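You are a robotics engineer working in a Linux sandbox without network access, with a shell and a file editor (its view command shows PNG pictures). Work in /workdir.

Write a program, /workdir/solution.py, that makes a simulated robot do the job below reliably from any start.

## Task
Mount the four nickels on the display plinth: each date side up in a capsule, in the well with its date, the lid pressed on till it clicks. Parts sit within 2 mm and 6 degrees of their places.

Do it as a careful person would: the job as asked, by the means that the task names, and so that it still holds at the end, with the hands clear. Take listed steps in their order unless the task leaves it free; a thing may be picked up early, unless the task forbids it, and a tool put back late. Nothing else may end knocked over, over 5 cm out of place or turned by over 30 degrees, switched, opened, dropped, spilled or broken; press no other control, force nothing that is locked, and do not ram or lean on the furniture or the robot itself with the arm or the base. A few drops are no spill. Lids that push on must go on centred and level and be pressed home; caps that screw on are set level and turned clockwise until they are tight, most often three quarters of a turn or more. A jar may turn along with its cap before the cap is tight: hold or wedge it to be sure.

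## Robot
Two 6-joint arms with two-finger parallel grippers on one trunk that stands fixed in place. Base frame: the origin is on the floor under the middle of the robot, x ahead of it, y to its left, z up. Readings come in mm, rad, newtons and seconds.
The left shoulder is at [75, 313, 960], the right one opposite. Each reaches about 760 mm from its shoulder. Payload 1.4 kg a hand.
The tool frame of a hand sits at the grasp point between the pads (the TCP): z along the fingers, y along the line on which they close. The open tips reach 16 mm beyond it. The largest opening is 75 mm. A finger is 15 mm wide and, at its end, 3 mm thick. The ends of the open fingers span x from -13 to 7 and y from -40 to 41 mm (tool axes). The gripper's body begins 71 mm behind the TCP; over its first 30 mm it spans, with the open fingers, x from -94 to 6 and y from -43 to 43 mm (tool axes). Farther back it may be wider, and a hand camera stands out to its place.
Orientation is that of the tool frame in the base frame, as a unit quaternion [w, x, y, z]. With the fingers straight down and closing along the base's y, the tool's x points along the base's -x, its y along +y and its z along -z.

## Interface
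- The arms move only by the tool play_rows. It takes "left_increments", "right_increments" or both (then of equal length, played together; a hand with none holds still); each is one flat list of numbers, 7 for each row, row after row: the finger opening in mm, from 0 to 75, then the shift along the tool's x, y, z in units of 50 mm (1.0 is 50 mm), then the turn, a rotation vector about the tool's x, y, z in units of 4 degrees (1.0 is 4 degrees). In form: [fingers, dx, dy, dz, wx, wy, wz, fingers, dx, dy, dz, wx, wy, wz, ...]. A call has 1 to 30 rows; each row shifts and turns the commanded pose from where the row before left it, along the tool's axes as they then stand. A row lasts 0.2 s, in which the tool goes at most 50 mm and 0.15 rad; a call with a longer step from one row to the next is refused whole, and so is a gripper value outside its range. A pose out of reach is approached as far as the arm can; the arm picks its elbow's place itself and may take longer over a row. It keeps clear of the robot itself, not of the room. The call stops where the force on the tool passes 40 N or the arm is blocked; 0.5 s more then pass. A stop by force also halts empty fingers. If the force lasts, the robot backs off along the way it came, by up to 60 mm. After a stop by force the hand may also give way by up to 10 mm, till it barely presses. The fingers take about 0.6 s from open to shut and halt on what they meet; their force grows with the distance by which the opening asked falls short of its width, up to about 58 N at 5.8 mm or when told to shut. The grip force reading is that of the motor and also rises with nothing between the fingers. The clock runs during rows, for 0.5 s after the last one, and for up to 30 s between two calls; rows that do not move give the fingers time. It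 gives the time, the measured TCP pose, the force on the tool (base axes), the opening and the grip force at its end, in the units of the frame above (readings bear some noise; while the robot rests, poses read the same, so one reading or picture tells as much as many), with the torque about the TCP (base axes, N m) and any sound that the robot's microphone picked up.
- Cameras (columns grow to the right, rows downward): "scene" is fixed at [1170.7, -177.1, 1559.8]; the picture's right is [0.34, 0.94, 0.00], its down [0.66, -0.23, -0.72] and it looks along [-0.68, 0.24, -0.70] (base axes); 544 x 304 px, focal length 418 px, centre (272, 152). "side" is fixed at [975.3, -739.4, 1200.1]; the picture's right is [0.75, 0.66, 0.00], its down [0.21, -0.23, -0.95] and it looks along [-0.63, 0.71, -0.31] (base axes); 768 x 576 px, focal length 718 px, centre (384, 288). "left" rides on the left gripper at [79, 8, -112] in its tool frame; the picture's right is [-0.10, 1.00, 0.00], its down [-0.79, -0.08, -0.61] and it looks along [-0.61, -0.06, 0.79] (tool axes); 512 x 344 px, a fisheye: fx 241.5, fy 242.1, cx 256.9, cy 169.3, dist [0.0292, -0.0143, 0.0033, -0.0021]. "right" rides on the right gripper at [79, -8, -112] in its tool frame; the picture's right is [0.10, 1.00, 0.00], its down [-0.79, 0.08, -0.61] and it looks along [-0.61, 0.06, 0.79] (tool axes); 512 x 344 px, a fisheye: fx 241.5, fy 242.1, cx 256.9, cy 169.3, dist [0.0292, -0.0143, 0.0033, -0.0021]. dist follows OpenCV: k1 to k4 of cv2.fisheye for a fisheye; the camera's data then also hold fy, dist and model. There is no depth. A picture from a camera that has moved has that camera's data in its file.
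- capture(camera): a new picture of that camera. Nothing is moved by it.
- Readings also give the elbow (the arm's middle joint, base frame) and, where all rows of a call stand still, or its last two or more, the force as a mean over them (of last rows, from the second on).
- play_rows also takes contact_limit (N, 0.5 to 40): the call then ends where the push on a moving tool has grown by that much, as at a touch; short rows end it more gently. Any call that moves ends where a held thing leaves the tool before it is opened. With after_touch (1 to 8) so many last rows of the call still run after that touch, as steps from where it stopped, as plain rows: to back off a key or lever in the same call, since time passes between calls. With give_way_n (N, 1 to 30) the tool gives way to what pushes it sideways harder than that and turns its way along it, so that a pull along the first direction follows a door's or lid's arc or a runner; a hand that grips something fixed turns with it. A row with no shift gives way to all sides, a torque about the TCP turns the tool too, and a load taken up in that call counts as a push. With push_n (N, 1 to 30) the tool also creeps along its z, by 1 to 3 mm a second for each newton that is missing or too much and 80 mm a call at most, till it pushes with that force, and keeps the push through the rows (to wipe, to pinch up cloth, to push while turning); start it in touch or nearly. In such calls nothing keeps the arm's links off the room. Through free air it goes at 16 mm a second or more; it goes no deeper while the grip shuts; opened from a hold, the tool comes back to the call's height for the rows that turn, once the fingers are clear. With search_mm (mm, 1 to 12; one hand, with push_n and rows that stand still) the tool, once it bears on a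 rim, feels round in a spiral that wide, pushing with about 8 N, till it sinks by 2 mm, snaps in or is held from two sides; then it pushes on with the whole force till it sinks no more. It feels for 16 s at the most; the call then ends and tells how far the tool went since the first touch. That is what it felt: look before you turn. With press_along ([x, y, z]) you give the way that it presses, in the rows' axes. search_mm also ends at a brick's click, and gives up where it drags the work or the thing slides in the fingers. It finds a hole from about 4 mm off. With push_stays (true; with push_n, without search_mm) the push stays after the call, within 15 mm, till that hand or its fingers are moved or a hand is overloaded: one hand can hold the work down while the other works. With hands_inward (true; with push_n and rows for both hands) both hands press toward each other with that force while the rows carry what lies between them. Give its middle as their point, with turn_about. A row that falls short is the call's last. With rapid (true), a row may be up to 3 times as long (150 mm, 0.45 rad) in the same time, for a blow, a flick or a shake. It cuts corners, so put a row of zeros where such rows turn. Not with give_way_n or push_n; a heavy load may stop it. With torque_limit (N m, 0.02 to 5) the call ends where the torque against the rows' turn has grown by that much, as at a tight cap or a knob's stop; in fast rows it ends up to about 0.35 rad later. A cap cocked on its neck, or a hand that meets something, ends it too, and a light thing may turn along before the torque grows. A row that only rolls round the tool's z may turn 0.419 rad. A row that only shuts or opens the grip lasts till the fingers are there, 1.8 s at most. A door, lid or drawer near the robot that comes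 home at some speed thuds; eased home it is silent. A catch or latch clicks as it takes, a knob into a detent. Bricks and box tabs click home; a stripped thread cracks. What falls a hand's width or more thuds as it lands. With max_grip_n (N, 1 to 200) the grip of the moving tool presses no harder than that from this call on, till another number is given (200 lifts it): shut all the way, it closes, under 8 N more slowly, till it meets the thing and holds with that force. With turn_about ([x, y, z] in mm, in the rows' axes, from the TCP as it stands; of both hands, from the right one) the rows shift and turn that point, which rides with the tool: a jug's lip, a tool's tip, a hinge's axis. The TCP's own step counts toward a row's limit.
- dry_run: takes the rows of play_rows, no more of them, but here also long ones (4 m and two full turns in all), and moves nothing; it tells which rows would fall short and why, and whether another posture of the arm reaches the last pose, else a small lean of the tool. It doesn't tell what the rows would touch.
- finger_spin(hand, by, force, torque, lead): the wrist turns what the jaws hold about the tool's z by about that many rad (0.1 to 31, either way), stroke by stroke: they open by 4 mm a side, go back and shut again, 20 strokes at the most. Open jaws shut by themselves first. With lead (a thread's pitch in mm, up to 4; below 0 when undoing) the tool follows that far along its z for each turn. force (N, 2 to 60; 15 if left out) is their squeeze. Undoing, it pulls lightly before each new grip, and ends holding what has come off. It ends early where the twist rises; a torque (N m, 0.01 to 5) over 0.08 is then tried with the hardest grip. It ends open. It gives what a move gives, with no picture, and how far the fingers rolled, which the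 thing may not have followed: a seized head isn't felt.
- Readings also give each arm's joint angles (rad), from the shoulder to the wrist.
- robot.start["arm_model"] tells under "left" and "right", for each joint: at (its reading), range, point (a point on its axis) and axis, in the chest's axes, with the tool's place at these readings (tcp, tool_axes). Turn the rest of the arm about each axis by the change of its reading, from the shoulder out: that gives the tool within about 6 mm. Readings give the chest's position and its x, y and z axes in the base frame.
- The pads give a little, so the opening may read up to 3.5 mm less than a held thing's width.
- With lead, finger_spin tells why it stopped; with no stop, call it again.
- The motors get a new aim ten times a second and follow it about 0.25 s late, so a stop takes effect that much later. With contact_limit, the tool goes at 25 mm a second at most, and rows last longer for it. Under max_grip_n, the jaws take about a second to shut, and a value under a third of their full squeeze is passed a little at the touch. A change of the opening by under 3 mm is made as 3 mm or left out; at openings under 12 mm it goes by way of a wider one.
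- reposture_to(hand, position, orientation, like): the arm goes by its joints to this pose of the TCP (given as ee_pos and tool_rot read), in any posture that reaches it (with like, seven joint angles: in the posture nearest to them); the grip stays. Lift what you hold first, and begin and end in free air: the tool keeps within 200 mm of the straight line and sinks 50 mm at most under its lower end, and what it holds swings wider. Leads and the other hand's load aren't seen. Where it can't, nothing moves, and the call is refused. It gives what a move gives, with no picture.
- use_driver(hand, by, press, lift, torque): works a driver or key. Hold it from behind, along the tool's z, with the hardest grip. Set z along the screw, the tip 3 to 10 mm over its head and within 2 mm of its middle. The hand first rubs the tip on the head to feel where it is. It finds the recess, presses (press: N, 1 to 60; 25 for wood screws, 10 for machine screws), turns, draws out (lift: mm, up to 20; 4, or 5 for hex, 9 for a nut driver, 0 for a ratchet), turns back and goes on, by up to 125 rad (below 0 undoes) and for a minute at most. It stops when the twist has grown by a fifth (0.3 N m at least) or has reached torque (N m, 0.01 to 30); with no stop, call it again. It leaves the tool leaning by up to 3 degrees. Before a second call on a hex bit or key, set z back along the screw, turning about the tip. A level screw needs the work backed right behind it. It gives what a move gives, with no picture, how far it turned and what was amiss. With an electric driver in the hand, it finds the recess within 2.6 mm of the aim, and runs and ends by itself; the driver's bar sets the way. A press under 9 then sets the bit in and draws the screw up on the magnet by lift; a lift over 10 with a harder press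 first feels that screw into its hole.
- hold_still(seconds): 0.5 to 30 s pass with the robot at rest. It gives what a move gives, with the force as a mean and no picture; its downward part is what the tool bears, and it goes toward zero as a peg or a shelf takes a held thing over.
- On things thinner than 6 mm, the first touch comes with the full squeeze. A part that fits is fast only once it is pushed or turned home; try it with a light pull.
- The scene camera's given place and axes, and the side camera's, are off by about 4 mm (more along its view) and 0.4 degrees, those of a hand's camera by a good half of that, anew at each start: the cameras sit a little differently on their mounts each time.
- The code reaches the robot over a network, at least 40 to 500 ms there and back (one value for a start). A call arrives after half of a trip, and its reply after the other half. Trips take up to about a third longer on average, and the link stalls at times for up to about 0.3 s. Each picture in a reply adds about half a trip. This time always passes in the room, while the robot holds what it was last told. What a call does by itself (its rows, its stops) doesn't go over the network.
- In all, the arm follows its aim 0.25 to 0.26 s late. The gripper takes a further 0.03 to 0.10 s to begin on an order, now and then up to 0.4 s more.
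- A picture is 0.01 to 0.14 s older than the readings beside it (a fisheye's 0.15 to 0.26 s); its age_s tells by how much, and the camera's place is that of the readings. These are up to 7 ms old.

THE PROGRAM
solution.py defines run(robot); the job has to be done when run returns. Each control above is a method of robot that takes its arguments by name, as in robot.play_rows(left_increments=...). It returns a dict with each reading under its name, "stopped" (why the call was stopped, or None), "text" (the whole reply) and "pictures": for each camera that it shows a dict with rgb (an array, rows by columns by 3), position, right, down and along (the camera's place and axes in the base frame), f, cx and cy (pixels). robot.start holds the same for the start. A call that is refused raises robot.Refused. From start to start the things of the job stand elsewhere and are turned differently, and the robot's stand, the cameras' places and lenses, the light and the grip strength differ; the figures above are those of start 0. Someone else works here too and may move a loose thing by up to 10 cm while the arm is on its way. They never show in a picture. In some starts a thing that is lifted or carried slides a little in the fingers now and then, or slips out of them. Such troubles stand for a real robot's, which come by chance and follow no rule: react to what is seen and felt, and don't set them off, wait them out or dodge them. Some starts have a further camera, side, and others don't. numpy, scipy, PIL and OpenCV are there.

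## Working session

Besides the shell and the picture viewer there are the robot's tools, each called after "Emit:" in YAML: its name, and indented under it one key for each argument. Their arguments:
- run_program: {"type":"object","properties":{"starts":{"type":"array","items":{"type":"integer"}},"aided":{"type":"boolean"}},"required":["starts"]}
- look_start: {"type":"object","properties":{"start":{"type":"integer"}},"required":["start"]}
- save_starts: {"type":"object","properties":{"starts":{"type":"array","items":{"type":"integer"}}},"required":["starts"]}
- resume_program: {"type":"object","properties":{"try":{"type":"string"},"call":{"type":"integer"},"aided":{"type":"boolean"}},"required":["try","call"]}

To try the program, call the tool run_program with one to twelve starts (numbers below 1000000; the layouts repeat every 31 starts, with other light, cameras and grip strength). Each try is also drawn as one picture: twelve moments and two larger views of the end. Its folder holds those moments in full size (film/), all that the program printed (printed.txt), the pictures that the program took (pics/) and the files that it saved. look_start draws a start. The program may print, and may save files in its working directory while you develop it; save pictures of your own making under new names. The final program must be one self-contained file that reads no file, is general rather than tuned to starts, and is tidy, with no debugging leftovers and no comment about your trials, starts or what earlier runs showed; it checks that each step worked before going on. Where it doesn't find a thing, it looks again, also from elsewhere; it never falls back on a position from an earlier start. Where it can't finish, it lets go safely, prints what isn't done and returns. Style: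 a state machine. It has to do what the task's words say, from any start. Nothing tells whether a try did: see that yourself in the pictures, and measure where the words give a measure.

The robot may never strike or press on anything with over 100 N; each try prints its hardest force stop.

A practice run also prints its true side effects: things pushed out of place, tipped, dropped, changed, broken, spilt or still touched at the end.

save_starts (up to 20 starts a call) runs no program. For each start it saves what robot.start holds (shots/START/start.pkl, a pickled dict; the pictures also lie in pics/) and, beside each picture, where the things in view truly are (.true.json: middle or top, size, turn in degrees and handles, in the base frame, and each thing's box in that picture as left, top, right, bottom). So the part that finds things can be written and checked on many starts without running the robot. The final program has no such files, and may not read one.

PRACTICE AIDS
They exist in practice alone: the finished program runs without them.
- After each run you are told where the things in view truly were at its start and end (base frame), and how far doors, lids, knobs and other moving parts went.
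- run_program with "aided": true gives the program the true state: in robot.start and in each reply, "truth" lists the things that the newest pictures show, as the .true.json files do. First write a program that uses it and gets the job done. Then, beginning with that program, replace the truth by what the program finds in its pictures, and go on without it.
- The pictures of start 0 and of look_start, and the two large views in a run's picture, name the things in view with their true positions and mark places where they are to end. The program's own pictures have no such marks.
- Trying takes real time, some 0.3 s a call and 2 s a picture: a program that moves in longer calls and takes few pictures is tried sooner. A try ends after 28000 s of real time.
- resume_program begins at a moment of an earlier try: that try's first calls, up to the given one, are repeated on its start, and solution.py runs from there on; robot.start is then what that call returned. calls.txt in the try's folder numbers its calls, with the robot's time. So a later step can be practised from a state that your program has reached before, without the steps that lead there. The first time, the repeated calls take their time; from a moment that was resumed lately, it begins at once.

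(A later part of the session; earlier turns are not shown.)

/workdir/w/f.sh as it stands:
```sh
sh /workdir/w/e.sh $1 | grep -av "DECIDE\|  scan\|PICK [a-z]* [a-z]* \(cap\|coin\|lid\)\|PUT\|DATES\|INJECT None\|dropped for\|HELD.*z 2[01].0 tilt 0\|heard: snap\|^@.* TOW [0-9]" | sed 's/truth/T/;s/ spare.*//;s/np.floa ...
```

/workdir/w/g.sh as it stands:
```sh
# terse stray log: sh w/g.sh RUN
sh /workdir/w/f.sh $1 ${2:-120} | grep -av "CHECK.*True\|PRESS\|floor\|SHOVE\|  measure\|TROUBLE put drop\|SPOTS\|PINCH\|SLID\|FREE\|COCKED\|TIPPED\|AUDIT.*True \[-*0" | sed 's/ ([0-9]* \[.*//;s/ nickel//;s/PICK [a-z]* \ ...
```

Emit:
run_program:
  starts: [1,2,9,10,11,13,22,24,25,26,29,32]
  aided: true

```text
start 1: the program ran to its end; ended at 1026 s after 477 calls; force stops 0; side effects: none; picture: runs/061_start1/film.png
truly, at the start (base frame, mm): display plinth middle [489.0, -5.0, 769.0], turned -90.0 degrees; coin capsule middle [351.0, 230.0, 780.0], turned -107.0 degrees; old nickel middle [334.0, 20.0, 780.0], turned -104.0 degrees; coin capsule middle [334.0, 176.0, 780.0], turned -107.0 degrees; dark war nickel middle [362.0, -76.0, 780.0], turned -79.0 degrees; coin capsule middle [408.0, 212.0, 780.0], turned -107.0 degrees; shiny nickel middle [321.0, 68.0, 780.0], turned -54.0 degrees; coin capsule middle [391.0, 158.0, 780.0], turned -107.0 degrees; modern nickel middle [348.0, -28.0, 780.0], turned -29.0 degrees; capsule lid middle [359.0, -171.0, 781.0], turned -101.0 degrees; capsule lid middle [348.0, -226.0, 781.0], turned -101.0 degrees; capsule lid middle [418.0, -182.0, 781.0], turned -101.0 degrees; capsule lid middle [407.0, -237.0, 781.0], turned -101.0 degrees; lid board middle [383.0, -204.0, 771.0], turned -101.0 degrees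; find board middle [330.0, -7.0, 769.0], turned -74.0 degrees; capsule board middle [371.0, 194.0, 768.0], turned -107.0 degrees
truly, at the end (base frame, mm): display plinth middle [490.0, -4.0, 769.0], turned -90.0 degrees; coin capsule middle [502.0, -80.0, 778.0], turned -122.0 degrees; old nickel middle [473.0, 166.0, 761.0], turned 134.0 degrees; coin capsule middle [470.0, 10.0, 781.0], turned -131.0 degrees; dark war nickel middle [362.0, -76.0, 780.0], turned -79.0 degrees; coin capsule middle [501.0, 70.0, 778.0], turned -115.0 degrees; shiny nickel middle [321.0, 68.0, 780.0], turned -54.0 degrees; coin capsule middle [381.0, 150.0, 778.0], turned -103.0 degrees; modern nickel middle [348.0, -28.0, 780.0], turned -29.0 degrees; capsule lid middle [359.0, -171.0, 781.0], turned -101.0 degrees; capsule lid middle [348.0, -226.0, 781.0], turned -101.0 degrees; capsule lid middle [418.0, -182.0, 781.0], turned -101.0 degrees; capsule lid middle [407.0, -237.0, 781.0], turned -101.0 degrees; capsule board middle [371.0, 194.0, 768.0], turned -107.0 degrees; coin case lid middle [619.0, 185.0, 785.0], turned to -0.0 degrees (shut 0.0, open 105.0); coin case middle [620.0, 185.0, 770.0], turned -90.0 degrees
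truly, parts that move: coin case lid turns from 0 (shut) to 105 (open) degrees: -0 at the start, -0 to -0 on the way, -0 at the end; scale power button slides from 0 (shut) to 2 (open) mm: -0 at the start, -0 to -0 on the way, -0 at the end; scale tare button slides from 0 (shut) to 2 (open) mm: -0 at the start, -0 to -0 on the way, -0 at the end
pick_stray the capsule is not gripped; pick_stray the capsule is not gripped; pick_stray the capsule is not gripped; pick_stray the capsule is not gripped; pick_stray the capsule is not gripped; pick_stray the capsule is not gripped; pick_stray the capsule is not gripped; pick_stray the capsule is not gripped; pick_stray the capsule is not gripped; pick_stray the capsule is not gripped; pick_stray the capsule is not gripped; pick_stray the capsule is not gripped; pick_stray the capsule is not gripped; pick_stray the capsule is not gripped;

start 2: the program ran to its end; ended at 1140 s after 491 calls; force stops 0; side effects: none; picture: runs/061_start2/film.png
truly, at the start (base frame, mm): display plinth middle [673.0, -46.0, 769.0], turned -13.0 degrees; coin capsule middle [427.0, 153.0, 780.0], turned -81.0 degrees; old nickel middle [466.0, -28.0, 780.0], turned -117.0 degrees; coin capsule middle [435.0, 98.0, 780.0], turned -81.0 degrees; dark war nickel middle [472.0, -128.0, 780.0], turned -92.0 degrees; coin capsule middle [486.0, 162.0, 780.0], turned -81.0 degrees; shiny nickel middle [464.0, 22.0, 780.0], turned -67.0 degrees; coin capsule middle [494.0, 107.0, 780.0], turned -81.0 degrees; modern nickel middle [469.0, -78.0, 780.0], turned -42.0 degrees; capsule lid middle [521.0, -215.0, 781.0], turned -106.0 degrees; capsule lid middle [505.0, -269.0, 781.0], turned -106.0 degrees; capsule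 lid middle [578.0, -232.0, 781.0], turned -106.0 degrees; capsule lid middle [562.0, -286.0, 781.0], turned -106.0 degrees; find board middle [456.0, -54.0, 769.0], turned -87.0 degrees; lid board middle [542.0, -251.0, 771.0], turned -106.0 degrees; capsule board middle [460.0, 130.0, 768.0], turned -81.0 degrees
truly, at the end (base frame, mm): display plinth middle [544.0, -65.0, 769.0], turned -84.0 degrees; coin capsule middle [595.0, 164.0, 763.0], turned -176.0 degrees; old nickel middle [466.0, -29.0, 780.0], turned -117.0 degrees; coin capsule middle [548.0, 11.0, 778.0], turned -82.0 degrees; dark war nickel middle [472.0, -129.0, 780.0], turned -92.0 degrees; coin capsule middle [494.0, 168.0, 780.0], turned -80.0 degrees; shiny nickel middle [463.0, 21.0, 780.0], turned -67.0 degrees; coin capsule middle [503.0, 113.0, 780.0], turned -80.0 degrees; modern nickel middle [469.0, -79.0, 780.0], turned -42.0 degrees; capsule lid middle [521.0, -215.0, 781.0], turned -106.0 degrees; capsule lid middle [505.0, -269.0, 781.0], turned -106.0 degrees; capsule lid middle [578.0, -232.0, 781.0], turned -106.0 degrees; capsule lid middle [562.0, -286.0, 781.0], turned -106.0 degrees; coin case lid middle [719.0, 135.0, 785.0], turned to -0.0 degrees (shut 0.0, open 105.0); coin case middle [720.0, 135.0, 770.0], turned -90.0 degrees; nickel middle [752.0, 151.0, 773.0], turned -80.0 degrees
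truly, parts that move: coin case lid turns from 0 (shut) to 105 (open) degrees: -0 at the start, -0 to -0 on the way, -0 at the end; scale power button slides from 0 (shut) to 2 (open) mm: -0 at the start, -0 to -0 on the way, -0 at the end; scale tare button slides from 0 (shut) to 2 (open) mm: -0 at the start, -0 to -0 on the way, -0 at the end
fetch the capsule is not gripped; fetch the hand does not settle; fetch the hand does not settle;

start 9: the program ran to its end; ended at 913 s after 425 calls; force stops 0; side effects: capsule is still touched; picture: runs/061_start9/film.png
truly, at the start (base frame, mm): display plinth middle [586.0, -58.0, 769.0], turned -100.0 degrees; coin capsule middle [330.0, 256.0, 780.0], turned -59.0 degrees; old nickel middle [424.0, 80.0, 780.0], turned -98.0 degrees; coin capsule middle [359.0, 208.0, 780.0], turned -59.0 degrees; dark war nickel middle [462.0, -12.0, 780.0], turned -73.0 degrees; coin capsule middle [382.0, 287.0, 780.0], turned -59.0 degrees; shiny nickel middle [406.0, 127.0, 780.0], turned -48.0 degrees; coin capsule middle [411.0, 239.0, 780.0], turned -59.0 degrees; modern nickel middle [443.0, 34.0, 780.0], turned -23.0 degrees; capsule lid middle [364.0, -147.0, 781.0], turned -71.0 degrees; capsule lid middle [382.0, -200.0, 781.0], turned -71.0 degrees; capsule lid middle [421.0, -127.0, 781.0], turned -71.0 degrees; capsule lid middle [439.0, -180.0, 781.0], turned -71.0 degrees; lid board middle [401.0, -163.0, 771.0], turned -71.0 degrees; capsule board middle [371.0, 247.0, 768.0], turned -59.0 degrees; find board middle [422.0, 53.0, 769.0], turned -68.0 degrees
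truly, at the end (base frame, mm): display plinth middle [554.0, -60.0, 769.0], turned -80.0 degrees; coin capsule middle [331.0, 256.0, 812.0], turned -59.0 degrees; old nickel middle [424.0, 80.0, 780.0], turned -98.0 degrees; coin capsule middle [561.0, -33.0, 778.0], turned -91.0 degrees; dark war nickel middle [577.0, -127.0, 776.0], turned -65.0 degrees; coin capsule middle [382.0, 287.0, 780.0], turned -59.0 degrees; shiny nickel middle [406.0, 127.0, 780.0], turned -48.0 degrees; coin capsule middle [411.0, 239.0, 780.0], turned -59.0 degrees; modern nickel middle [443.0, 34.0, 780.0], turned -23.0 degrees; capsule lid middle [364.0, -147.0, 781.0], turned -71.0 degrees; capsule lid middle [382.0, -200.0, 781.0], turned -71.0 degrees; capsule lid middle [421.0, -127.0, 781.0], turned -71.0 degrees; capsule lid middle [439.0, -180.0, 781.0], turned -71.0 degrees; capsule board middle [371.0, 247.0, 768.0], turned -59.0 degrees; find board middle [422.0, 53.0, 769.0], turned -68.0 degrees; coin case lid middle [619.0, 235.0, 785.0], turned to -0.0 degrees (shut 0.0, open 105.0)
truly, parts that move: coin case lid turns from 0 (shut) to 105 (open) degrees: -0 at the start, -0 to -0 on the way, -0 at the end; scale power button slides from 0 (shut) to 2 (open) mm: -0 at the start, -0 to -0 on the way, -0 at the end; scale tare button slides from 0 (shut) to 2 (open) mm: -0 at the start, -0 to -0 on the way, -0 at the end; microscope power button slides from 0 (shut) to 2 (open) mm: -0 at the start, -0 to -0 on the way, -0 at the end
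fetch the right arm does not reach [537. -22. 795.; pick_stray stopped in row 5 (right hand): the held thin; fish stopped in row 5 (right hand): the held thin; fish the coin is not gripped; check the coin is not seen in its place; check the coin is not seen in its place;

start 10: the program ran to its end; ended at 1040 s after 451 calls; force stops 0; side effects: best is still touched; picture: runs/061_start10/film.png
truly, at the start (base frame, mm): display plinth middle [511.0, 64.0, 769.0], turned 169.0 degrees; coin capsule middle [451.0, 270.0, 780.0], turned -104.0 degrees; old nickel middle [340.0, 78.0, 780.0], turned -127.0 degrees; coin capsule middle [437.0, 216.0, 780.0], turned -104.0 degrees; dark war nickel middle [327.0, -21.0, 780.0], turned -102.0 degrees; coin capsule middle [509.0, 256.0, 780.0], turned -104.0 degrees; shiny nickel middle [346.0, 128.0, 780.0], turned -77.0 degrees; coin capsule middle [495.0, 201.0, 780.0], turned -104.0 degrees; modern nickel middle [334.0, 29.0, 780.0], turned -52.0 degrees; capsule lid middle [420.0, -80.0, 781.0], turned -81.0 degrees; capsule lid middle [429.0, -135.0, 781.0], turned -81.0 degrees; capsule lid middle [479.0, -70.0, 781.0], turned -81.0 degrees; capsule lid middle [488.0, -125.0, 781.0], turned -81.0 degrees; find board middle [325.0, 55.0, 769.0], turned -97.0 degrees; capsule board middle [473.0, 236.0, 768.0], turned -104.0 degrees; lid board middle [454.0, -102.0, 771.0], turned -81.0 degrees
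truly, at the end (base frame, mm): display plinth middle [511.0, 64.0, 769.0], turned 169.0 degrees; coin capsule middle [533.0, 47.0, 778.0], turned -124.0 degrees; old nickel middle [582.0, 38.0, 779.0], turned -108.0 degrees; coin capsule middle [583.0, 38.0, 778.0], turned -109.0 degrees; dark war nickel middle [415.0, -1.0, 807.0], turned -86.0 degrees; coin capsule middle [509.0, 256.0, 780.0], turned -104.0 degrees; shiny nickel middle [346.0, 128.0, 780.0], turned -77.0 degrees; coin capsule middle [495.0, 201.0, 780.0], turned -104.0 degrees; modern nickel middle [333.0, 29.0, 780.0], turned -52.0 degrees; capsule lid middle [583.0, 38.0, 781.0], turned -60.0 degrees; capsule lid middle [429.0, -135.0, 781.0], turned -81.0 degrees; capsule lid middle [479.0, -70.0, 781.0], turned -81.0 degrees; capsule lid middle [488.0, -125.0, 781.0], turned -81.0 degrees; find board middle [325.0, 55.0, 769.0], turned -97.0 degrees; lid board middle [454.0, -102.0, 771.0], turned -81.0 degrees; capsule board middle [473.0, 236.0, 768.0], turned -104.0 degrees
truly, parts that move: scale tare button slides from 0 (shut) to 2 (open) mm: -0 at the start, -0 to -0 on the way, -0 at the end; coin case lid turns from 0 (shut) to 105 (open) degrees: -0 at the start, -0 to -0 on the way, -0 at the end; scale power button slides from 0 (shut) to 2 (open) mm: -0 at the start, -0 to -0 on the way, -0 at the end
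put stopped in row 13 (left hand): the held thin; set_down stopped in row 12 (left hand): the held thin; pick_stray stopped in row 6 (left hand): the held thing;

start 11: the program ran to its end; ended at 953 s after 482 calls; force stops 0; side effects: none; picture: runs/061_start11/film.png
truly, at the start (base frame, mm): display plinth middle [639.0, 34.0, 769.0], turned -86.0 degrees; coin capsule middle [539.0, 254.0, 780.0], turned -60.0 degrees; old nickel middle [486.0, 81.0, 780.0], turned -120.0 degrees; coin capsule middle [567.0, 206.0, 780.0], turned -60.0 degrees; dark war nickel middle [486.0, -19.0, 780.0], turned -95.0 degrees; coin capsule middle [591.0, 284.0, 780.0], turned -60.0 degrees; shiny nickel middle [486.0, 131.0, 780.0], turned -70.0 degrees; coin capsule middle [619.0, 236.0, 780.0], turned -60.0 degrees; modern nickel middle [486.0, 31.0, 780.0], turned -45.0 degrees; capsule lid middle [495.0, -137.0, 781.0], turned -83.0 degrees; capsule lid middle [502.0, -193.0, 781.0], turned -83.0 degrees; capsule lid middle [554.0, -130.0, 781.0], turned -83.0 degrees; capsule lid middle [561.0, -185.0, 781.0], turned -83.0 degrees; find board middle [474.0, 56.0, 769.0], turned -90.0 degrees; capsule board middle [579.0, 245.0, 768.0], turned -60.0 degrees; lid board middle [528.0, -161.0, 771.0], turned -83.0 degrees
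truly, at the end (base frame, mm): display plinth middle [555.0, 52.0, 769.0], turned -94.0 degrees; coin capsule middle [566.0, 26.0, 778.0], turned -80.0 degrees; old nickel middle [486.0, 81.0, 780.0], turned -120.0 degrees; coin capsule middle [567.0, 206.0, 780.0], turned -60.0 degrees; dark war nickel middle [486.0, -19.0, 780.0], turned -95.0 degrees; coin capsule middle [591.0, 284.0, 780.0], turned -60.0 degrees; shiny nickel middle [571.0, 131.0, 776.0], turned -61.0 degrees; coin capsule middle [619.0, 236.0, 780.0], turned -60.0 degrees; modern nickel middle [486.0, 31.0, 780.0], turned -45.0 degrees; capsule lid middle [495.0, -137.0, 781.0], turned -83.0 degrees; capsule lid middle [502.0, -193.0, 781.0], turned -83.0 degrees; capsule lid middle [554.0, -130.0, 781.0], turned -83.0 degrees; capsule lid middle [561.0, -185.0, 781.0], turned -83.0 degrees; capsule board middle [579.0, 245.0, 768.0], turned -60.0 degrees; find board middle [474.0, 56.0, 769.0], turned -90.0 degrees; coin case lid middle [769.0, 235.0, 785.0], turned to -0.0 degrees (shut 0.0, open 105.0)
truly, parts that move: scale tare button slides from 0 (shut) to 2 (open) mm: -0 at the start, -0 to -0 on the way, -0 at the end; coin case lid turns from 0 (shut) to 105 (open) degrees: -0 at the start, -0 to -0 on the way, -0 at the end
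The hold on the plinth ended early: stopped in row 2 (left hand): the arm was blocked; the commanded pose is now the measured one
The hold on the plinth ended early: stopped in row 2 (left hand): the arm was blocked; the commanded pose is now the measured one
seek the coin is not found; size_up the coin is not seen from near; fish the coin is not gripped; size_up the coin is not seen from near; fish the coin is not gripped; check the coin does not sit in its place; fish stopped in row 7 (left hand): the held thing;

start 13: the program ran to its end; ended at 920 s after 422 calls; force stops 0; side effects: capsule is still touched; picture: runs/061_start13/film.png
truly, at the start (base frame, mm): display plinth middle [625.0, 26.0, 769.0], turned 24.0 degrees; coin capsule middle [427.0, 294.0, 780.0], turned -96.0 degrees; old nickel middle [469.0, 90.0, 780.0], turned -118.0 degrees; coin capsule middle [421.0, 238.0, 780.0], turned -96.0 degrees; dark war nickel middle [472.0, -10.0, 780.0], turned -93.0 degrees; coin capsule middle [486.0, 288.0, 780.0], turned -96.0 degrees; shiny nickel middle [468.0, 140.0, 780.0], turned -68.0 degrees; coin capsule middle [481.0, 232.0, 780.0], turned -96.0 degrees; modern nickel middle [471.0, 40.0, 780.0], turned -43.0 degrees; capsule lid middle [414.0, -158.0, 781.0], turned -50.0 degrees; capsule lid middle [450.0, -201.0, 781.0], turned -50.0 degrees; capsule lid middle [460.0, -120.0, 781.0], turned -50.0 degrees; capsule lid middle [496.0, -163.0, 781.0], turned -50.0 degrees; lid board middle [455.0, -161.0, 771.0], turned -50.0 degrees; capsule board middle [454.0, 263.0, 768.0], turned -96.0 degrees; find board middle [458.0, 65.0, 769.0], turned -88.0 degrees
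truly, at the end (base frame, mm): display plinth middle [595.0, 69.0, 769.0], turned 62.0 degrees; coin capsule middle [424.0, 295.0, 812.0], turned -96.0 degrees; old nickel middle [469.0, 90.0, 780.0], turned -118.0 degrees; coin capsule middle [621.0, 141.0, 778.0], turned -96.0 degrees; dark war nickel middle [472.0, -10.0, 780.0], turned -93.0 degrees; coin capsule middle [486.0, 288.0, 780.0], turned -96.0 degrees; shiny nickel middle [468.0, 140.0, 780.0], turned -68.0 degrees; coin capsule middle [481.0, 232.0, 780.0], turned -96.0 degrees; modern nickel middle [622.0, 141.0, 779.0], turned -37.0 degrees; capsule lid middle [414.0, -158.0, 781.0], turned -50.0 degrees; capsule lid middle [450.0, -201.0, 781.0], turned -50.0 degrees; capsule lid middle [621.0, 141.0, 781.0], turned -21.0 degrees; capsule lid middle [496.0, -163.0, 781.0], turned -50.0 degrees; capsule board middle [454.0, 263.0, 768.0], turned -96.0 degrees; find board middle [458.0, 65.0, 769.0], turned -88.0 degrees; coin case lid middle [719.0, 235.0, 785.0], turned to -0.0 degrees (shut 0.0, open 105.0)
truly, parts that move: coin case lid turns from 0 (shut) to 105 (open) degrees: -0 at the start, -0 to -0 on the way, -0 at the end; scale tare button slides from 0 (shut) to 2 (open) mm: -0 at the start, -0 to -0 on the way, -0 at the end
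fetch the left arm does not reach [473.  37. 791.]; fetch the left arm does not reach [474.  38. 796.]; fetch the coin is not gripped;

start 22: the program ran to its end; ended at 1131 s after 476 calls; force stops 0; side effects: capsule is still touched; picture: runs/061_start22/film.png
truly, at the start (base frame, mm): display plinth middle [464.0, 5.0, 769.0], turned -101.0 degrees; coin capsule middle [381.0, 225.0, 780.0], turned -77.0 degrees; old nickel middle [325.0, 48.0, 780.0], turned -125.0 degrees; coin capsule middle [394.0, 170.0, 780.0], turned -77.0 degrees; dark war nickel middle [317.0, -52.0, 780.0], turned -100.0 degrees; coin capsule middle [440.0, 238.0, 780.0], turned -77.0 degrees; shiny nickel middle [329.0, 98.0, 780.0], turned -75.0 degrees; coin capsule middle [452.0, 184.0, 780.0], turned -77.0 degrees; modern nickel middle [321.0, -2.0, 780.0], turned -50.0 degrees; capsule lid middle [427.0, -179.0, 781.0], turned -88.0 degrees; capsule lid middle [429.0, -235.0, 781.0], turned -88.0 degrees; capsule lid middle [487.0, -178.0, 781.0], turned -88.0 degrees; capsule lid middle [489.0, -234.0, 781.0], turned -88.0 degrees; find board middle [311.0, 24.0, 769.0], turned -95.0 degrees; capsule board middle [417.0, 204.0, 768.0], turned -77.0 degrees; lid board middle [458.0, -206.0, 771.0], turned -88.0 degrees
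truly, at the end (base frame, mm): display plinth middle [464.0, 6.0, 769.0], turned -100.0 degrees; coin capsule middle [481.0, 28.0, 778.0], turned -90.0 degrees; old nickel middle [325.0, 48.0, 780.0], turned -125.0 degrees; coin capsule middle [392.0, 170.0, 812.0], turned -75.0 degrees; dark war nickel middle [494.0, 77.0, 776.0], turned 160.0 degrees; coin capsule middle [440.0, 238.0, 780.0], turned -77.0 degrees; shiny nickel middle [328.0, 98.0, 780.0], turned -72.0 degrees; coin capsule middle [452.0, 184.0, 780.0], turned -77.0 degrees; modern nickel middle [321.0, -2.0, 780.0], turned -50.0 degrees; capsule lid middle [427.0, -179.0, 781.0], turned -88.0 degrees; capsule lid middle [429.0, -235.0, 781.0], turned -88.0 degrees; capsule lid middle [487.0, -178.0, 781.0], turned -88.0 degrees; capsule lid middle [489.0, -234.0, 781.0], turned -88.0 degrees; capsule board middle [417.0, 204.0, 768.0], turned -77.0 degrees; find board middle [311.0, 24.0, 769.0], turned -95.0 degrees; coin case lid middle [619.0, 185.0, 785.0], turned to -0.0 degrees (shut 0.0, open 105.0)
truly, parts that move: scale tare button slides from 0 (shut) to 2 (open) mm: -0 at the start, -0 to -0 on the way, -0 at the end; coin case lid turns from 0 (shut) to 105 (open) degrees: -0 at the start, -0 to -0 on the way, -0 at the end; scale power button slides from 0 (shut) to 2 (open) mm: -0 at the start, -0 to -0 on the way, -0 at the end
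size_up the coin is not seen from near; fish stopped in row 1 (left hand): the held thing; check the coin does not sit in its place; fetch the left arm does not reach [503.  70. 795.]; fetch the coin is not gripped; fish the coin is not gripped; check the coin does not sit in its place; fetch the coin is not gripped;

start 24: the program ran to its end; ended at 834 s after 408 calls; force stops 0; side effects: best is still touched; picture: runs/061_start24/film.png
truly, at the start (base frame, mm): display plinth middle [535.0, 114.0, 769.0], turned -85.0 degrees; coin capsule middle [399.0, 348.0, 780.0], turned -114.0 degrees; old nickel middle [405.0, 139.0, 780.0], turned -119.0 degrees; coin capsule middle [376.0, 297.0, 780.0], turned -114.0 degrees; dark war nickel middle [407.0, 39.0, 780.0], turned -94.0 degrees; coin capsule middle [453.0, 323.0, 780.0], turned -114.0 degrees; shiny nickel middle [404.0, 189.0, 780.0], turned -69.0 degrees; coin capsule middle [430.0, 272.0, 780.0], turned -114.0 degrees; modern nickel middle [406.0, 89.0, 780.0], turned -44.0 degrees; capsule lid middle [389.0, -40.0, 781.0], turned -102.0 degrees; capsule lid middle [378.0, -95.0, 781.0], turned -102.0 degrees; capsule lid middle [448.0, -52.0, 781.0], turned -102.0 degrees; capsule lid middle [437.0, -107.0, 781.0], turned -102.0 degrees; find board middle [393.0, 114.0, 769.0], turned -89.0 degrees; capsule board middle [414.0, 310.0, 768.0], turned -114.0 degrees; lid board middle [413.0, -74.0, 771.0], turned -102.0 degrees
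truly, at the end (base frame, mm): display plinth middle [527.0, 39.0, 769.0], turned -85.0 degrees; coin capsule middle [538.0, 65.0, 778.0], turned -159.0 degrees; old nickel middle [405.0, 139.0, 780.0], turned -119.0 degrees; coin capsule middle [542.0, 15.0, 778.0], turned -136.0 degrees; dark war nickel middle [509.0, 63.0, 808.0], turned -73.0 degrees; coin capsule middle [453.0, 323.0, 780.0], turned -114.0 degrees; shiny nickel middle [536.0, 117.0, 776.0], turned -91.0 degrees; coin capsule middle [430.0, 272.0, 780.0], turned -114.0 degrees; modern nickel middle [406.0, 89.0, 780.0], turned -44.0 degrees; capsule lid middle [389.0, -40.0, 781.0], turned -102.0 degrees; capsule lid middle [378.0, -95.0, 781.0], turned -102.0 degrees; capsule lid middle [448.0, -52.0, 781.0], turned -102.0 degrees; capsule lid middle [437.0, -107.0, 781.0], turned -102.0 degrees; find board middle [393.0, 114.0, 769.0], turned -89.0 degrees; lid board middle [413.0, -74.0, 771.0], turned -102.0 degrees; capsule board middle [414.0, 310.0, 768.0], turned -114.0 degrees
truly, parts that move: small loupe lens turns from 0 (shut) to -170 (open) degrees: -0 at the start, -0 to -0 on the way, -0 at the end; coin case lid turns from 0 (shut) to 105 (open) degrees: -0 at the start, -0 to -0 on the way, -0 at the end; scale tare button slides from 0 (shut) to 2 (open) mm: -0 at the start, -0 to -0 on the way, -0 at the end; scale power button slides from 0 (shut) to 2 (open) mm: -0 at the start, -0 to -0 on the way, -0 at the end
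size_up the coin is not seen from near; seek the coin is not found; seek the coin is not found;

start 25: the program ran to its end; ended at 1015 s after 486 calls; force stops 0; side effects: none; picture: runs/061_start25/film.png
truly, at the start (base frame, mm): display plinth middle [481.0, 89.0, 769.0], turned 71.0 degrees; coin capsule middle [380.0, 346.0, 780.0], turned -105.0 degrees; old nickel middle [366.0, 141.0, 780.0], turned -125.0 degrees; coin capsule middle [366.0, 292.0, 780.0], turned -105.0 degrees; dark war nickel middle [358.0, 42.0, 780.0], turned -100.0 degrees; coin capsule middle [438.0, 331.0, 780.0], turned -105.0 degrees; shiny nickel middle [370.0, 191.0, 780.0], turned -75.0 degrees; coin capsule middle [424.0, 277.0, 780.0], turned -105.0 degrees; modern nickel middle [362.0, 92.0, 780.0], turned -50.0 degrees; capsule lid middle [326.0, -65.0, 781.0], turned -95.0 degrees; capsule lid middle [321.0, -121.0, 781.0], turned -95.0 degrees; capsule lid middle [385.0, -71.0, 781.0], turned -95.0 degrees; capsule lid middle [380.0, -126.0, 781.0], turned -95.0 degrees; lid board middle [353.0, -96.0, 771.0], turned -95.0 degrees; find board middle [352.0, 117.0, 769.0], turned -95.0 degrees; capsule board middle [402.0, 311.0, 768.0], turned -105.0 degrees
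truly, at the end (base frame, mm): display plinth middle [483.0, 93.0, 769.0], turned 70.0 degrees; coin capsule middle [380.0, 346.0, 780.0], turned -105.0 degrees; old nickel middle [469.0, 77.0, 776.0], turned -125.0 degrees; coin capsule middle [447.0, 25.0, 778.0], turned -71.0 degrees; dark war nickel middle [358.0, 42.0, 780.0], turned -100.0 degrees; coin capsule middle [438.0, 331.0, 780.0], turned -105.0 degrees; shiny nickel middle [370.0, 191.0, 780.0], turned -75.0 degrees; coin capsule middle [424.0, 277.0, 780.0], turned -105.0 degrees; modern nickel middle [363.0, 141.0, 780.0], turned -52.0 degrees; capsule lid middle [326.0, -65.0, 781.0], turned -95.0 degrees; capsule lid middle [321.0, -121.0, 781.0], turned -95.0 degrees; capsule lid middle [385.0, -71.0, 781.0], turned -95.0 degrees; capsule lid middle [380.0, -126.0, 781.0], turned -95.0 degrees; find board middle [352.0, 117.0, 769.0], turned -95.0 degrees; lid board middle [353.0, -96.0, 771.0], turned -95.0 degrees; capsule board middle [402.0, 311.0, 768.0], turned -105.0 degrees
truly, parts that move: coin case lid turns from 0 (shut) to 105 (open) degrees: -0 at the start, -0 to -0 on the way, -0 at the end; scale power button slides from 0 (shut) to 2 (open) mm: -0 at the start, -0 to -0 on the way, -0 at the end
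fish the coin is not gripped; check the coin does not sit in its place; fetch the coin is not gripped; fetch the coin is not gripped; fetch the coin is not gripped; fetch the coin is not gripped; fish the coin is not gripped;

start 26: the program ran to its end; ended at 1164 s after 477 calls; force stops 0; side effects: none; picture: runs/061_start26/film.png
truly, at the start (base frame, mm): display plinth middle [521.0, -12.0, 769.0], turned -178.0 degrees; coin capsule middle [375.0, 223.0, 780.0], turned -83.0 degrees; old nickel middle [341.0, 41.0, 780.0], turned -101.0 degrees; coin capsule middle [382.0, 167.0, 780.0], turned -83.0 degrees; dark war nickel middle [372.0, -54.0, 780.0], turned -76.0 degrees; coin capsule middle [434.0, 230.0, 780.0], turned -83.0 degrees; shiny nickel middle [325.0, 89.0, 780.0], turned -51.0 degrees; coin capsule middle [441.0, 175.0, 780.0], turned -83.0 degrees; modern nickel middle [357.0, -6.0, 780.0], turned -26.0 degrees; capsule lid middle [406.0, -177.0, 781.0], turned -76.0 degrees; capsule lid middle [419.0, -231.0, 781.0], turned -76.0 degrees; capsule lid middle [464.0, -162.0, 781.0], turned -76.0 degrees; capsule lid middle [477.0, -216.0, 781.0], turned -76.0 degrees; lid board middle [441.0, -196.0, 771.0], turned -76.0 degrees; find board middle [337.0, 14.0, 769.0], turned -71.0 degrees; capsule board middle [408.0, 199.0, 768.0], turned -83.0 degrees
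truly, at the end (base frame, mm): display plinth middle [514.0, -19.0, 769.0], turned 177.0 degrees; coin capsule middle [375.0, 223.0, 780.0], turned -83.0 degrees; old nickel middle [588.0, -35.0, 779.0], turned -156.0 degrees; coin capsule middle [588.0, -35.0, 778.0], turned -128.0 degrees; dark war nickel middle [371.0, -54.0, 780.0], turned -76.0 degrees; coin capsule middle [434.0, 230.0, 780.0], turned -83.0 degrees; shiny nickel middle [323.0, 88.0, 780.0], turned -51.0 degrees; coin capsule middle [441.0, 175.0, 780.0], turned -83.0 degrees; modern nickel middle [355.0, -7.0, 780.0], turned -26.0 degrees; capsule lid middle [406.0, -177.0, 781.0], turned -76.0 degrees; capsule lid middle [561.0, -155.0, 762.0], turned -69.0 degrees; capsule lid middle [464.0, -162.0, 781.0], turned -76.0 degrees; capsule lid middle [477.0, -216.0, 781.0], turned -76.0 degrees; lid board middle [441.0, -196.0, 771.0], turned -76.0 degrees; scale tare button middle [728.0, -158.0, 775.0], slid to -0.0 (shut 0.0, open 2.0); scale power button middle [728.0, -102.0, 775.0], slid to -0.0 (shut 0.0, open 2.0)
truly, parts that move: coin case lid turns from 0 (shut) to 105 (open) degrees: -0 at the start, -0 to -0 on the way, -0 at the end; scale tare button slides from 0 (shut) to 2 (open) mm: -0 at the start, -0 to -0 on the way, -0 at the end; scale power button slides from 0 (shut) to 2 (open) mm: -0 at the start, -0 to -0 on the way, -0 at the end; microscope power button slides from 0 (shut) to 2 (open) mm: -0 at the start, -0 to -0 on the way, -0 at the end
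pick_stray stopped in row 6 (right hand): the held thin;

start 29: the program ran to its end; ended at 1172 s after 437 calls; force stops 0; side effects: best is still touched; picture: runs/061_start29/film.png
truly, at the start (base frame, mm): display plinth middle [526.0, 9.0, 769.0], turned -109.0 degrees; coin capsule middle [418.0, 254.0, 780.0], turned -93.0 degrees; old nickel middle [414.0, 34.0, 780.0], turned -119.0 degrees; coin capsule middle [415.0, 198.0, 780.0], turned -93.0 degrees; dark war nickel middle [417.0, -66.0, 780.0], turned -94.0 degrees; coin capsule middle [478.0, 250.0, 780.0], turned -93.0 degrees; shiny nickel middle [413.0, 84.0, 780.0], turned -69.0 degrees; coin capsule middle [475.0, 194.0, 780.0], turned -93.0 degrees; modern nickel middle [415.0, -16.0, 780.0], turned -44.0 degrees; capsule lid middle [465.0, -186.0, 781.0], turned -82.0 degrees; capsule lid middle [473.0, -242.0, 781.0], turned -82.0 degrees; capsule lid middle [524.0, -178.0, 781.0], turned -82.0 degrees; capsule lid middle [533.0, -233.0, 781.0], turned -82.0 degrees; capsule board middle [447.0, 224.0, 768.0], turned -93.0 degrees; lid board middle [499.0, -210.0, 771.0], turned -82.0 degrees
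truly, at the end (base frame, mm): display plinth middle [527.0, 9.0, 769.0], turned -109.0 degrees; coin capsule middle [546.0, 29.0, 778.0], turned -109.0 degrees; old nickel middle [526.0, -17.0, 778.0], turned -98.0 degrees; coin capsule middle [564.0, 76.0, 778.0], turned -95.0 degrees; dark war nickel middle [529.0, -20.0, 776.0], turned 117.0 degrees; coin capsule middle [531.0, -18.0, 782.0], turned -112.0 degrees; shiny nickel middle [478.0, 119.0, 811.0], turned -65.0 degrees; coin capsule middle [475.0, 194.0, 780.0], turned -93.0 degrees; modern nickel middle [415.0, -16.0, 780.0], turned -44.0 degrees; capsule lid middle [465.0, -186.0, 781.0], turned -82.0 degrees; capsule lid middle [473.0, -242.0, 781.0], turned -82.0 degrees; capsule lid middle [524.0, -178.0, 781.0], turned -82.0 degrees; capsule lid middle [533.0, -233.0, 781.0], turned -82.0 degrees; capsule board middle [447.0, 224.0, 768.0], turned -93.0 degrees; find board middle [402.0, 9.0, 769.0], turned -89.0 degrees; coin case lid middle [669.0, 185.0, 785.0], turned to -0.0 degrees (shut 0.0, open 105.0)
truly, parts that move: scale tare button slides from 0 (shut) to 2 (open) mm: -0 at the start, -0 to -0 on the way, -0 at the end; coin case lid turns from 0 (shut) to 105 (open) degrees: -0 at the start, -0 to -0 on the way, -0 at the end; scale power button slides from 0 (shut) to 2 (open) mm: -0 at the start, -0 to -0 on the way, -0 at the end
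seek the coin is not found; seek the coin is not found;

start 32: the program ran to its end; ended at 883 s after 449 calls; force stops 0; side effects: best is still touched; picture: runs/061_start32/film.png
truly, at the start (base frame, mm): display plinth middle [489.0, -5.0, 769.0], turned -90.0 degrees; coin capsule middle [351.0, 230.0, 780.0], turned -107.0 degrees; old nickel middle [334.0, 20.0, 780.0], turned -104.0 degrees; coin capsule middle [334.0, 176.0, 780.0], turned -107.0 degrees; dark war nickel middle [362.0, -76.0, 780.0], turned -79.0 degrees; coin capsule middle [408.0, 212.0, 780.0], turned -107.0 degrees; shiny nickel middle [321.0, 68.0, 780.0], turned -54.0 degrees; coin capsule middle [391.0, 158.0, 780.0], turned -107.0 degrees; modern nickel middle [348.0, -28.0, 780.0], turned -29.0 degrees; capsule lid middle [359.0, -171.0, 781.0], turned -101.0 degrees; capsule lid middle [348.0, -226.0, 781.0], turned -101.0 degrees; capsule lid middle [418.0, -182.0, 781.0], turned -101.0 degrees; capsule lid middle [407.0, -237.0, 781.0], turned -101.0 degrees; lid board middle [383.0, -204.0, 771.0], turned -101.0 degrees; capsule board middle [371.0, 194.0, 768.0], turned -107.0 degrees; find board middle [330.0, -7.0, 769.0], turned -74.0 degrees
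truly, at the end (base frame, mm): display plinth middle [489.0, -5.0, 769.0], turned -90.0 degrees; coin capsule middle [351.0, 230.0, 780.0], turned -107.0 degrees; old nickel middle [334.0, 20.0, 780.0], turned -104.0 degrees; coin capsule middle [502.0, 21.0, 778.0], turned -127.0 degrees; dark war nickel middle [510.0, -190.0, 815.0], turned -124.0 degrees; coin capsule middle [408.0, 212.0, 780.0], turned -107.0 degrees; shiny nickel middle [502.0, -31.0, 779.0], turned -148.0 degrees; coin capsule middle [502.0, -30.0, 778.0], turned -125.0 degrees; modern nickel middle [348.0, -28.0, 780.0], turned -29.0 degrees; capsule lid middle [359.0, -171.0, 781.0], turned -101.0 degrees; capsule lid middle [348.0, -226.0, 781.0], turned -101.0 degrees; capsule lid middle [418.0, -182.0, 781.0], turned -101.0 degrees; capsule lid middle [407.0, -237.0, 781.0], turned -101.0 degrees; lid board middle [383.0, -204.0, 771.0], turned -101.0 degrees; scale tare button middle [728.0, -158.0, 775.0], slid to -0.0 (shut 0.0, open 2.0); scale power button middle [728.0, -102.0, 775.0], slid to -0.0 (shut 0.0, open 2.0)
truly, parts that move: coin case lid turns from 0 (shut) to 105 (open) degrees: -0 at the start, -0 to -0 on the way, -0 at the end; scale power button slides from 0 (shut) to 2 (open) mm: -0 at the start, -0 to -0 on the way, -0 at the end; scale tare button slides from 0 (shut) to 2 (open) mm: -0 at the start, -0 to -0 on the way, -0 at the end
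check the coin is not seen in its place; seek the coin is not found;
```

```bash
cd /workdir; grep -al "falls short\|approached as far\|CRASH" runs/061_*/out.txt; sed -i 's/|TIPPED\\|/|TIPPED\\|DRIFT\\|/' w/g.sh; for s in 1 2 9 11; do sh w/g.sh 061_start$s | sed 's/#[0-9]* DOWN [^;]*; //g;s/f0\.[0-9][FT]; //g' | cut -c1-1500; echo; done
```

```text
== /workdir/runs/061_start1; 
#13 INJECT capsule plinth [-7. -17.]; #15 FOUND [460.3 7.8 13.6] T cap [465 9 781] t0; #16 SIZE capsule right [459.6 7.1 18.] 0.0 True 50.0 50.0 -26.0 2.0 T cap [465 9 781] t0; #18 H 33.9 T cap [465 9 781] t0; #18 ! pick_stray the capsule is not gripped; #21 FOUND [464.2 8.0 14.3] T cap [469 9 781] t0; #22 SIZE capsule right [464.0 7.4 18.] 0.0 True 50.0 50.0 -26.0 2.0 T cap [469 9 781] t0; #24 H 33.9 T cap [469 9 781] t0; #24 ! pick_stray the capsule is not gripped; #26 FOUND [464.3 8.1 14.2] T cap [469 9 781] t0; #27 SIZE capsule right [463.5 7.5 18.] 0.0 True 50.0 50.0 -26.0 2.0 T cap [469 9 781] t0; #29 H 33.9 T cap [469 9 781] t0; #29 ! pick_stray the capsule is not gripped; #32 FOUND [464.7 8.5 14.3] T cap [469 9 781] t0; #33 SIZE capsule right [464.0 7.4 18.] 0.0 True 50.0 50.0 -26.0 2.0 T cap [469 9 781] t0; #35 H 33.9 T cap [469 9 781] t0; #35 ! pick_stray the capsule is not gripped; #37 FOUND [463.5 7.8 14] T cap [469 9 781] t0; #38 SIZE capsule right [463.9 7.4 18.] 0.0 True 50.0 50.0 -26.0 2.0 T cap [469 9 781] t0; #40 H 33.9 T cap [469 9 781] t0; #40 ! pick_stray the capsule is not gripped; #43 FOUND [464.2 8.3 14] T cap [469 9 781] t0; #44 SIZE capsule right [464.5 7.7 18.] 0.0 True 50.0 50.0 -26.0 2.0 T cap [469 9 781] t0; #46 H 33.9 T cap [469 9 781] t0; #46 ! pick_stray the capsule is not gripped; #48 FOUND [465.1 8.7 14.4] T cap [469 9 781] t0; #49 SIZE capsule right [464.3 7.5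 18.] 0.0 True 50.0 50.0 -26.0 2.0 T cap [469 9 781] t0; #51 H 33.9 T cap [469 9 7
#54 INJECT capsule capsule [-31. -24.]; #57 FOUND [466.1 6.2 14] T cap [470 9 781] t0; #58 SIZE capsule right [465.4 6.5 18.] 0.0 True 50.0 50.0 -26.0 2.0 T cap [470 9 781] t0; #60 H 33.9 T cap [470 9 781] t0; #60 ! pick_stray the capsule is not gripped; #63 FOUND [465.4 7.1 13.8] T cap [470 9 781] t0; #64 SIZE capsule right [465.6 6.6 18.] 0.0 True 50.0 50.0 -26.0 2.0 T cap [470 9 781] t0; #66 H 33.9 T cap [470 9 781] t0; #66 ! pick_stray the capsule is not gripped; #68 FOUND [465.6 7.2 14.5] T cap [470 9 781] t0; #69 SIZE capsule right [465.8 6.6 18.] 0.0 True 50.0 50.0 -26.0 2.0 T cap [470 9 781] t0; #71 H 33.9 T cap [470 9 781] t0; #71 ! pick_stray the capsule is not gripped; #74 FOUND [465.3 7.1 13.6] T cap [470 9 781] t0; #75 SIZE capsule right [466.2 6.7 18.] 0.0 True 50.0 50.0 -26.0 2.0 T cap [470 9 781] t0; #78 H 34.1 T cap [470 9 781] t0; #78 ! pick_stray the capsule is not gripped; #80 FOUND [465.7 7.3 13.8] T cap [470 9 781] t0; #81 SIZE capsule right [466.4 6.9 18.] 0.0 True 50.0 50.0 -26.0 2.0 T cap [470 9 781] t0; #83 H 33.9 T cap [470 9 781] t0; #83 ! pick_stray the capsule is not gripped; #86 FOUND [466.3 7.6 14.1] T cap [470 10 781] t0; #87 SIZE capsule right [466.8 6.8 18.] 0.0 True 50.0 50.0 -26.0 2.0 T cap [470 10 781] t0; #89 H 33.9 T cap [470 10 781] t0; #89 ! pick_stray the capsule is not gripped; #91 FOUND [467.1 8.0 14] T cap [470 10 781] t0; #92 SIZE capsule right [466.5 7.0 18.] 0.0 True 50.0 50.0 -26.0 2.0 T cap [470 10 781] t0; #94 H 34.1 T cap [
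#115 INJECT coin plinth [-67. -37.]; #117 FOUND [423.5 60.6 -1.7] T old [428 61 761] t180; #118 SIZE coin left [422.4 60.3 0.] 0.0 True 3.2 6.4 0.0 2.0 T old [428 61 761] t180; #121 H 20.0 T old [428 61 761] t180; #125 SIZE coin left [481.0 156.4 0.] 0.0 True 26.7 26.7 -26.0 2.0 T old [486 157 761] t180; #128 H 19.8 T old [486 157 761] t180; #138 FOUND [465.8 165.0 0.5] T old [473 166 761] t0; 


== /workdir/runs/061_start2; 
#42 INJECT capsule capsule [-17. 25.]; #49 FOUND [440.1 96.4 5.7] T cap [448 109 784] t90; #51 SIZE capsule right [443.8 94.7 8.] 0.0 False 2.6 2.6 -26.0 2.0 T cap [448 109 784] t90; #53 H 18.1 T cap [447 109 783] t90; #53 ! fetch the capsule is not gripped; #60 FOUND [442.1 121.6 12.8] T cap [441 118 777] t24; #61 SIZE capsule right [444.3 121.1 8.] 25.8 False 7.3 12.1 30.0 -1.0 T cap [441 118 777] t24; #63 ! fetch the hand does not settle; #66 SIZE capsule right [444.3 119.5 8.] 0.0 False 6.1 10.8 30.0 -1.0 T cap [440 118 777] t24; #69 ! fetch the hand does not settle; #71 SIZE capsule left [436.0 120.8 8.] 25.7 False -7.5 5.6 0.0 0.7 T cap [440 118 777] t24; #74 H 30.2 T cap [440 118 777] t24; #78 SIZE capsule left [474.1 72.1 0.] 0.0 False 0.0 9.4 0.0 0.7 T cap [487 70 763] t0; #81 H 30.5 T cap [487 70 763] t0; #85 SIZE capsule left [487.7 66.8 0.] 0.0 True 0.8 11.7 0.0 -2.0 T cap [495 65 763] t0; #88 H 30.0 T cap [495 65 763] t0; #92 SIZE capsule left [560.7 161.8 0.] 0.0 True 29.4 29.4 -26.0 2.0 T cap [577 157 763] t0; #94 H 30.0 T cap [577 157 763] t0; #94 REGAINED ([577 157 763] 0); 
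#105 INJECT capsule capsule [41. 34.]; #111 FOUND [387.1 185.4 5.4] T cap [407 185 768] t162; #112 SIZE capsule left [390.2 183.5 0.] 0.0 False 0.0 8.0 0.0 0.5 T cap [407 185 768] t162; #116 H 30.5 T cap [407 185 768] t162; #120 SIZE capsule left [446.7 64.0 0.] 0.0 False 0.0 4.6 0.0 0.7 T cap [465 64 763] t180; #124 H 30.0 T cap [465 64 763] t180; #128 SIZE capsule left [467.3 64.8 0.] 0.0 False -1.9 9.0 0.0 -2.0 T cap [478 63 763] t180; #131 H 30.5 T cap [478 63 763] t180; #135 SIZE capsule left [559.5 162.3 0.] 0.0 True 27.8 27.8 -26.0 2.0 T cap [577 157 763] t180; #137 H 30.2 T cap [577 157 763] t180; 


== /workdir/runs/061_start9; 
#40 INJECT coin plinth [-38. -27.]; #42 FOUND [531.0 -24.6 23] T dark war [524 -24 779] t0; #44 SIZE coin right [529.5 -25.3 18.] 17.3 False 4.9 15.4 0.0 -2.0 T dark war [524 -24 779] t0; #46 ! fetch the right arm does not reach [537. -22. 795.]; #50 SIZE coin right [532.9 -24.8 18.] 14.1 False 3.9 19.3 -26.0 -2.0 T dark war [524 -24 779] t0; #53 H 19.8 T dark war [524 -24 779] t0; #57 SIZE coin right [369.1 -65.7 0.] 0.0 True 28.9 28.9 -26.0 2.0 T dark war [364 -66 761] t0; #59 H 19.8 T dark war [364 -66 761] t0;      play r 417.2 tip [370.8 -67.8 781.3] F [1.9 1.2 -1.5] op 0.0 14.2 stopped in row 5 (right hand): the held thing l; #59 ! pick_stray stopped in row 5 (right hand): the held thing left the tool; the commanded pose is now the me; #61 FOUND [360.6 -50.6 6.7] T dark war [362 -50 761] t0; #62 SIZE coin right [361.9 -50.3 0.] 23.1 False 41.9 49.7 0.0 0.5 T dark war [362 -50 761] t0; #66 H 20.0 T dark war [362 -50 761] t0; #71 SIZE coin right [373.7 -52.0 0.] 0.0 True 32.2 32.2 -26.0 2.0 T dark war [369 -55 761] t0; #73 H 19.8 T dark war [369 -55 761] t0; #73 REGAINED ([369 -55 761] 0); 
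#74 INJECT well; #78 FOUND [592.5 -127.3 12.1] T dark war [578 -129 776] t0; #80 FISH [2.6 -0.8 0.] T dark war z 16.0 t0 [-2.7 0.6]; #81 R[-0.2 -1.9 0.][-2.1 -3.4 -1.5]; #82 FISH [2.7 -0.4 0.] T dark war z 16.0 t0 [-2.7 0.6]; #83 R[0.0 -1.9 0.][-3.1 -4.3 -1.8]; #84 FISH [2.8 -0.4 0.] T dark war z 16.0 t0 [-2.7 0.6]; #86 R[0.0 -2. 0.][-4.4 -2.9 -1.5]; #87 FISH [2.7 -0.2 0.] T dark war z 16.0 t0 [-2.7 0.6]; #88 R[0.1 -1.9 0.][-2.4 -5.8 -1.4]; #92 H 19.8 T dark war z 16.0 t0 [-2.7 0.6];      play r 680.7 tip [ 587.9 -132.9  784.5] F [-0.9 -0.1 0.1] op 0.0 11.1 stopped in row 5 (right hand): the held thi; #92 ! fish stopped in row 5 (right hand): the held thing left the tool; the commanded pose is now the measured; #95 FOUND [591.0 -125.5 10.6] T dark war [578 -126 776] t0; #97 FISH [5.4 -1.2 0.] T dark war z 16.0 t0 [-5.7 1.2]; #100 R[-0.2 -3.9 0.][-3. -4.7 -1.8]; #101 FISH [5.4 -0.8 0.] T dark war z 16.0 t0 [-4.7 1.]; #102 R[0.0 -3.8 0.][-2.9 -5.3 -1.3]; #103 FISH [5.4 -0.6 0.] T dark war z 16.0 t0 [-4.7 1.]; #104 R[0.2 -3.8 0.][-2.8 -4.1 -1.1]; #105 FISH [5.1 -0.4 0.] T dark war z 16.0 t0 [-4.7 1.]; #107 R[0.3 -3.6 0.][-3.6 -3.8 -1.5]; #110 H 0.0 T dark war z 16.0 t0 [-4.7 1.]; #110 ! fish the coin is not gripped; #112 FOUND [589.8 -125.8 13.7] T dark war [577 -127 776] t0; #113 CHECK coin False [94.8 -0.3 -2.5] T dark war z 16.0 t0 [-5. -1.]; #113 ! check the coin is not seen in its place; #116 FOUND [589.2 -125.9 14.1] T dark war [577 -127 776] t0; #117 CHECK coin False [94.


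== /workdir/runs/061_start11;      play l 122.7 tip [626.5 118.0 774.9] F [0.2 0.9 -0.5] op 61.4 55.9 stopped in row 2 (left hand): the arm was bloc; #26 TOW stopped in row 2 (left hand): the arm was blocked; the commanded pose is now the measured one;      play l 185.6 tip [571.0 126.8 774.9] F [1.8 -0.3 -0.9] op 61.5 56.2 stopped in row 2 (left hand): the arm was blo; #47 TOW stopped in row 2 (left hand): the arm was blocked; the commanded pose is now the measured one; 
#57 INJECT capsule capsule [-3. 43.]; #59 FOUND [541.7 229.4 5.6] T cap [540 226 771] t0; #60 SIZE capsule left [541.3 229.3 8.] 0.0 True -4.9 4.8 0.0 -2.0 T cap [540 226 771] t0; #64 H 30.4 T cap [540 226 771] t0; #68 SIZE capsule left [478.8 218.7 0.] 0.0 True 28.3 28.3 -26.0 2.0 T cap [476 216 763] t0; #70 H 30.1 T cap [476 216 763] t0; #70 REGAINED ([476 216 763] 0); 
#77 INJECT coin plinth [-15. -34.]; #79 FOUND [529.3 79.8 13.3] T shiny [523 74 779] t0; #80 SIZE coin left [528.5 80.6 18.] 0.0 True 18.4 18.4 -26.0 2.0 T shiny [523 74 779] t0; #82 H 19.8 T shiny [523 74 779] t0; #82 REGAINED ([523 74 779] 0); 
#83 INJECT well; #96 ! seek the coin is not found; #106 FOUND [545.7 262.7 -7] T shiny [569 127 776] t0; #109 ! size_up the coin is not seen from near; #111 FOUND [576.6 132.1 13.1] T shiny [569 127 776] t0; #113 FISH [0.3 3.5 0.] T shiny z 16.0 t0 [-0.8 -3.3]; #114 R[2.4 -0.3 0.][0.6 -1.8 -1]; #116 FISH [-0.6 -0.4 0.] T shiny z 16.0 t0 [1. -0.1]; #119 H 0.0 T shiny z 16.0 t0 [1. -0.1]; #119 ! fish the coin is not gripped; #128 FOUND [612.5 257.0 7] T shiny [573 125 776] t0; #131 ! size_up the coin is not seen from near; #133 FOUND [582.7 130.5 9.4] T shiny [573 125 776] t0; #135 FISH [-0.8 -1.1 0.] T shiny z 16.0 t0 [0.9 0.9]; #137 R[-0.7 0.6 0.][-3.6 2.6 -1.2]; #138 FISH [-0.4 -1.3 0.] T shiny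 z 16.0 t0 [-0.1 0.8]; #139 R[-0.9 0.3 0.][-4.3 3.2 -2.]; #140 FISH [-0.0 -1.0 0.] T shiny z 16.0 t0 [-0.1 0.8]; #142 H 0.0 T shiny z 16.0 t0 [-0.1 0.8]; #142 ! fish the coin is not gripped; #145 FOUND [582.6 132.8 7.9] T shiny [573 129 776] t0; #146 ! check the coin does not sit in its place; #148 FISH [2.6 -0.7 0.] T shiny z 16.0 t0 [-3.1 0.6]; #149 R[-0.6 -1.8 0.][-5.1 -2.9 -1.5]; #150 FISH [2.4 -1.2 0.] T shiny z 16.0 t0 [-3.1 1.6]; #151 R[-0.9 -1.6 0.][-5.5 -0.5 -2]; #152 FISH [2.5 -0.7 0.] T shiny z 16.0 t0 [-3.1 0.6]; #153 R[-0.6 -1.7 0.][-5.4 -2.7 -1.8]; #154 FISH [2.5 -0.9 0.] T shiny z 16.0 t0 [-3.1 0.6]; #155 R[-0.7 -1.7 0.][-4.8 -1.4 -1.8]; #157 H 19.8 T shiny z 16.0 t0 [-3.1 0.6];      play l 952.8 tip [575.7 132.4 798.3] F [0.8 -0.4 -0.5] op 0.0 5.5 stopped in row 7 (left
```

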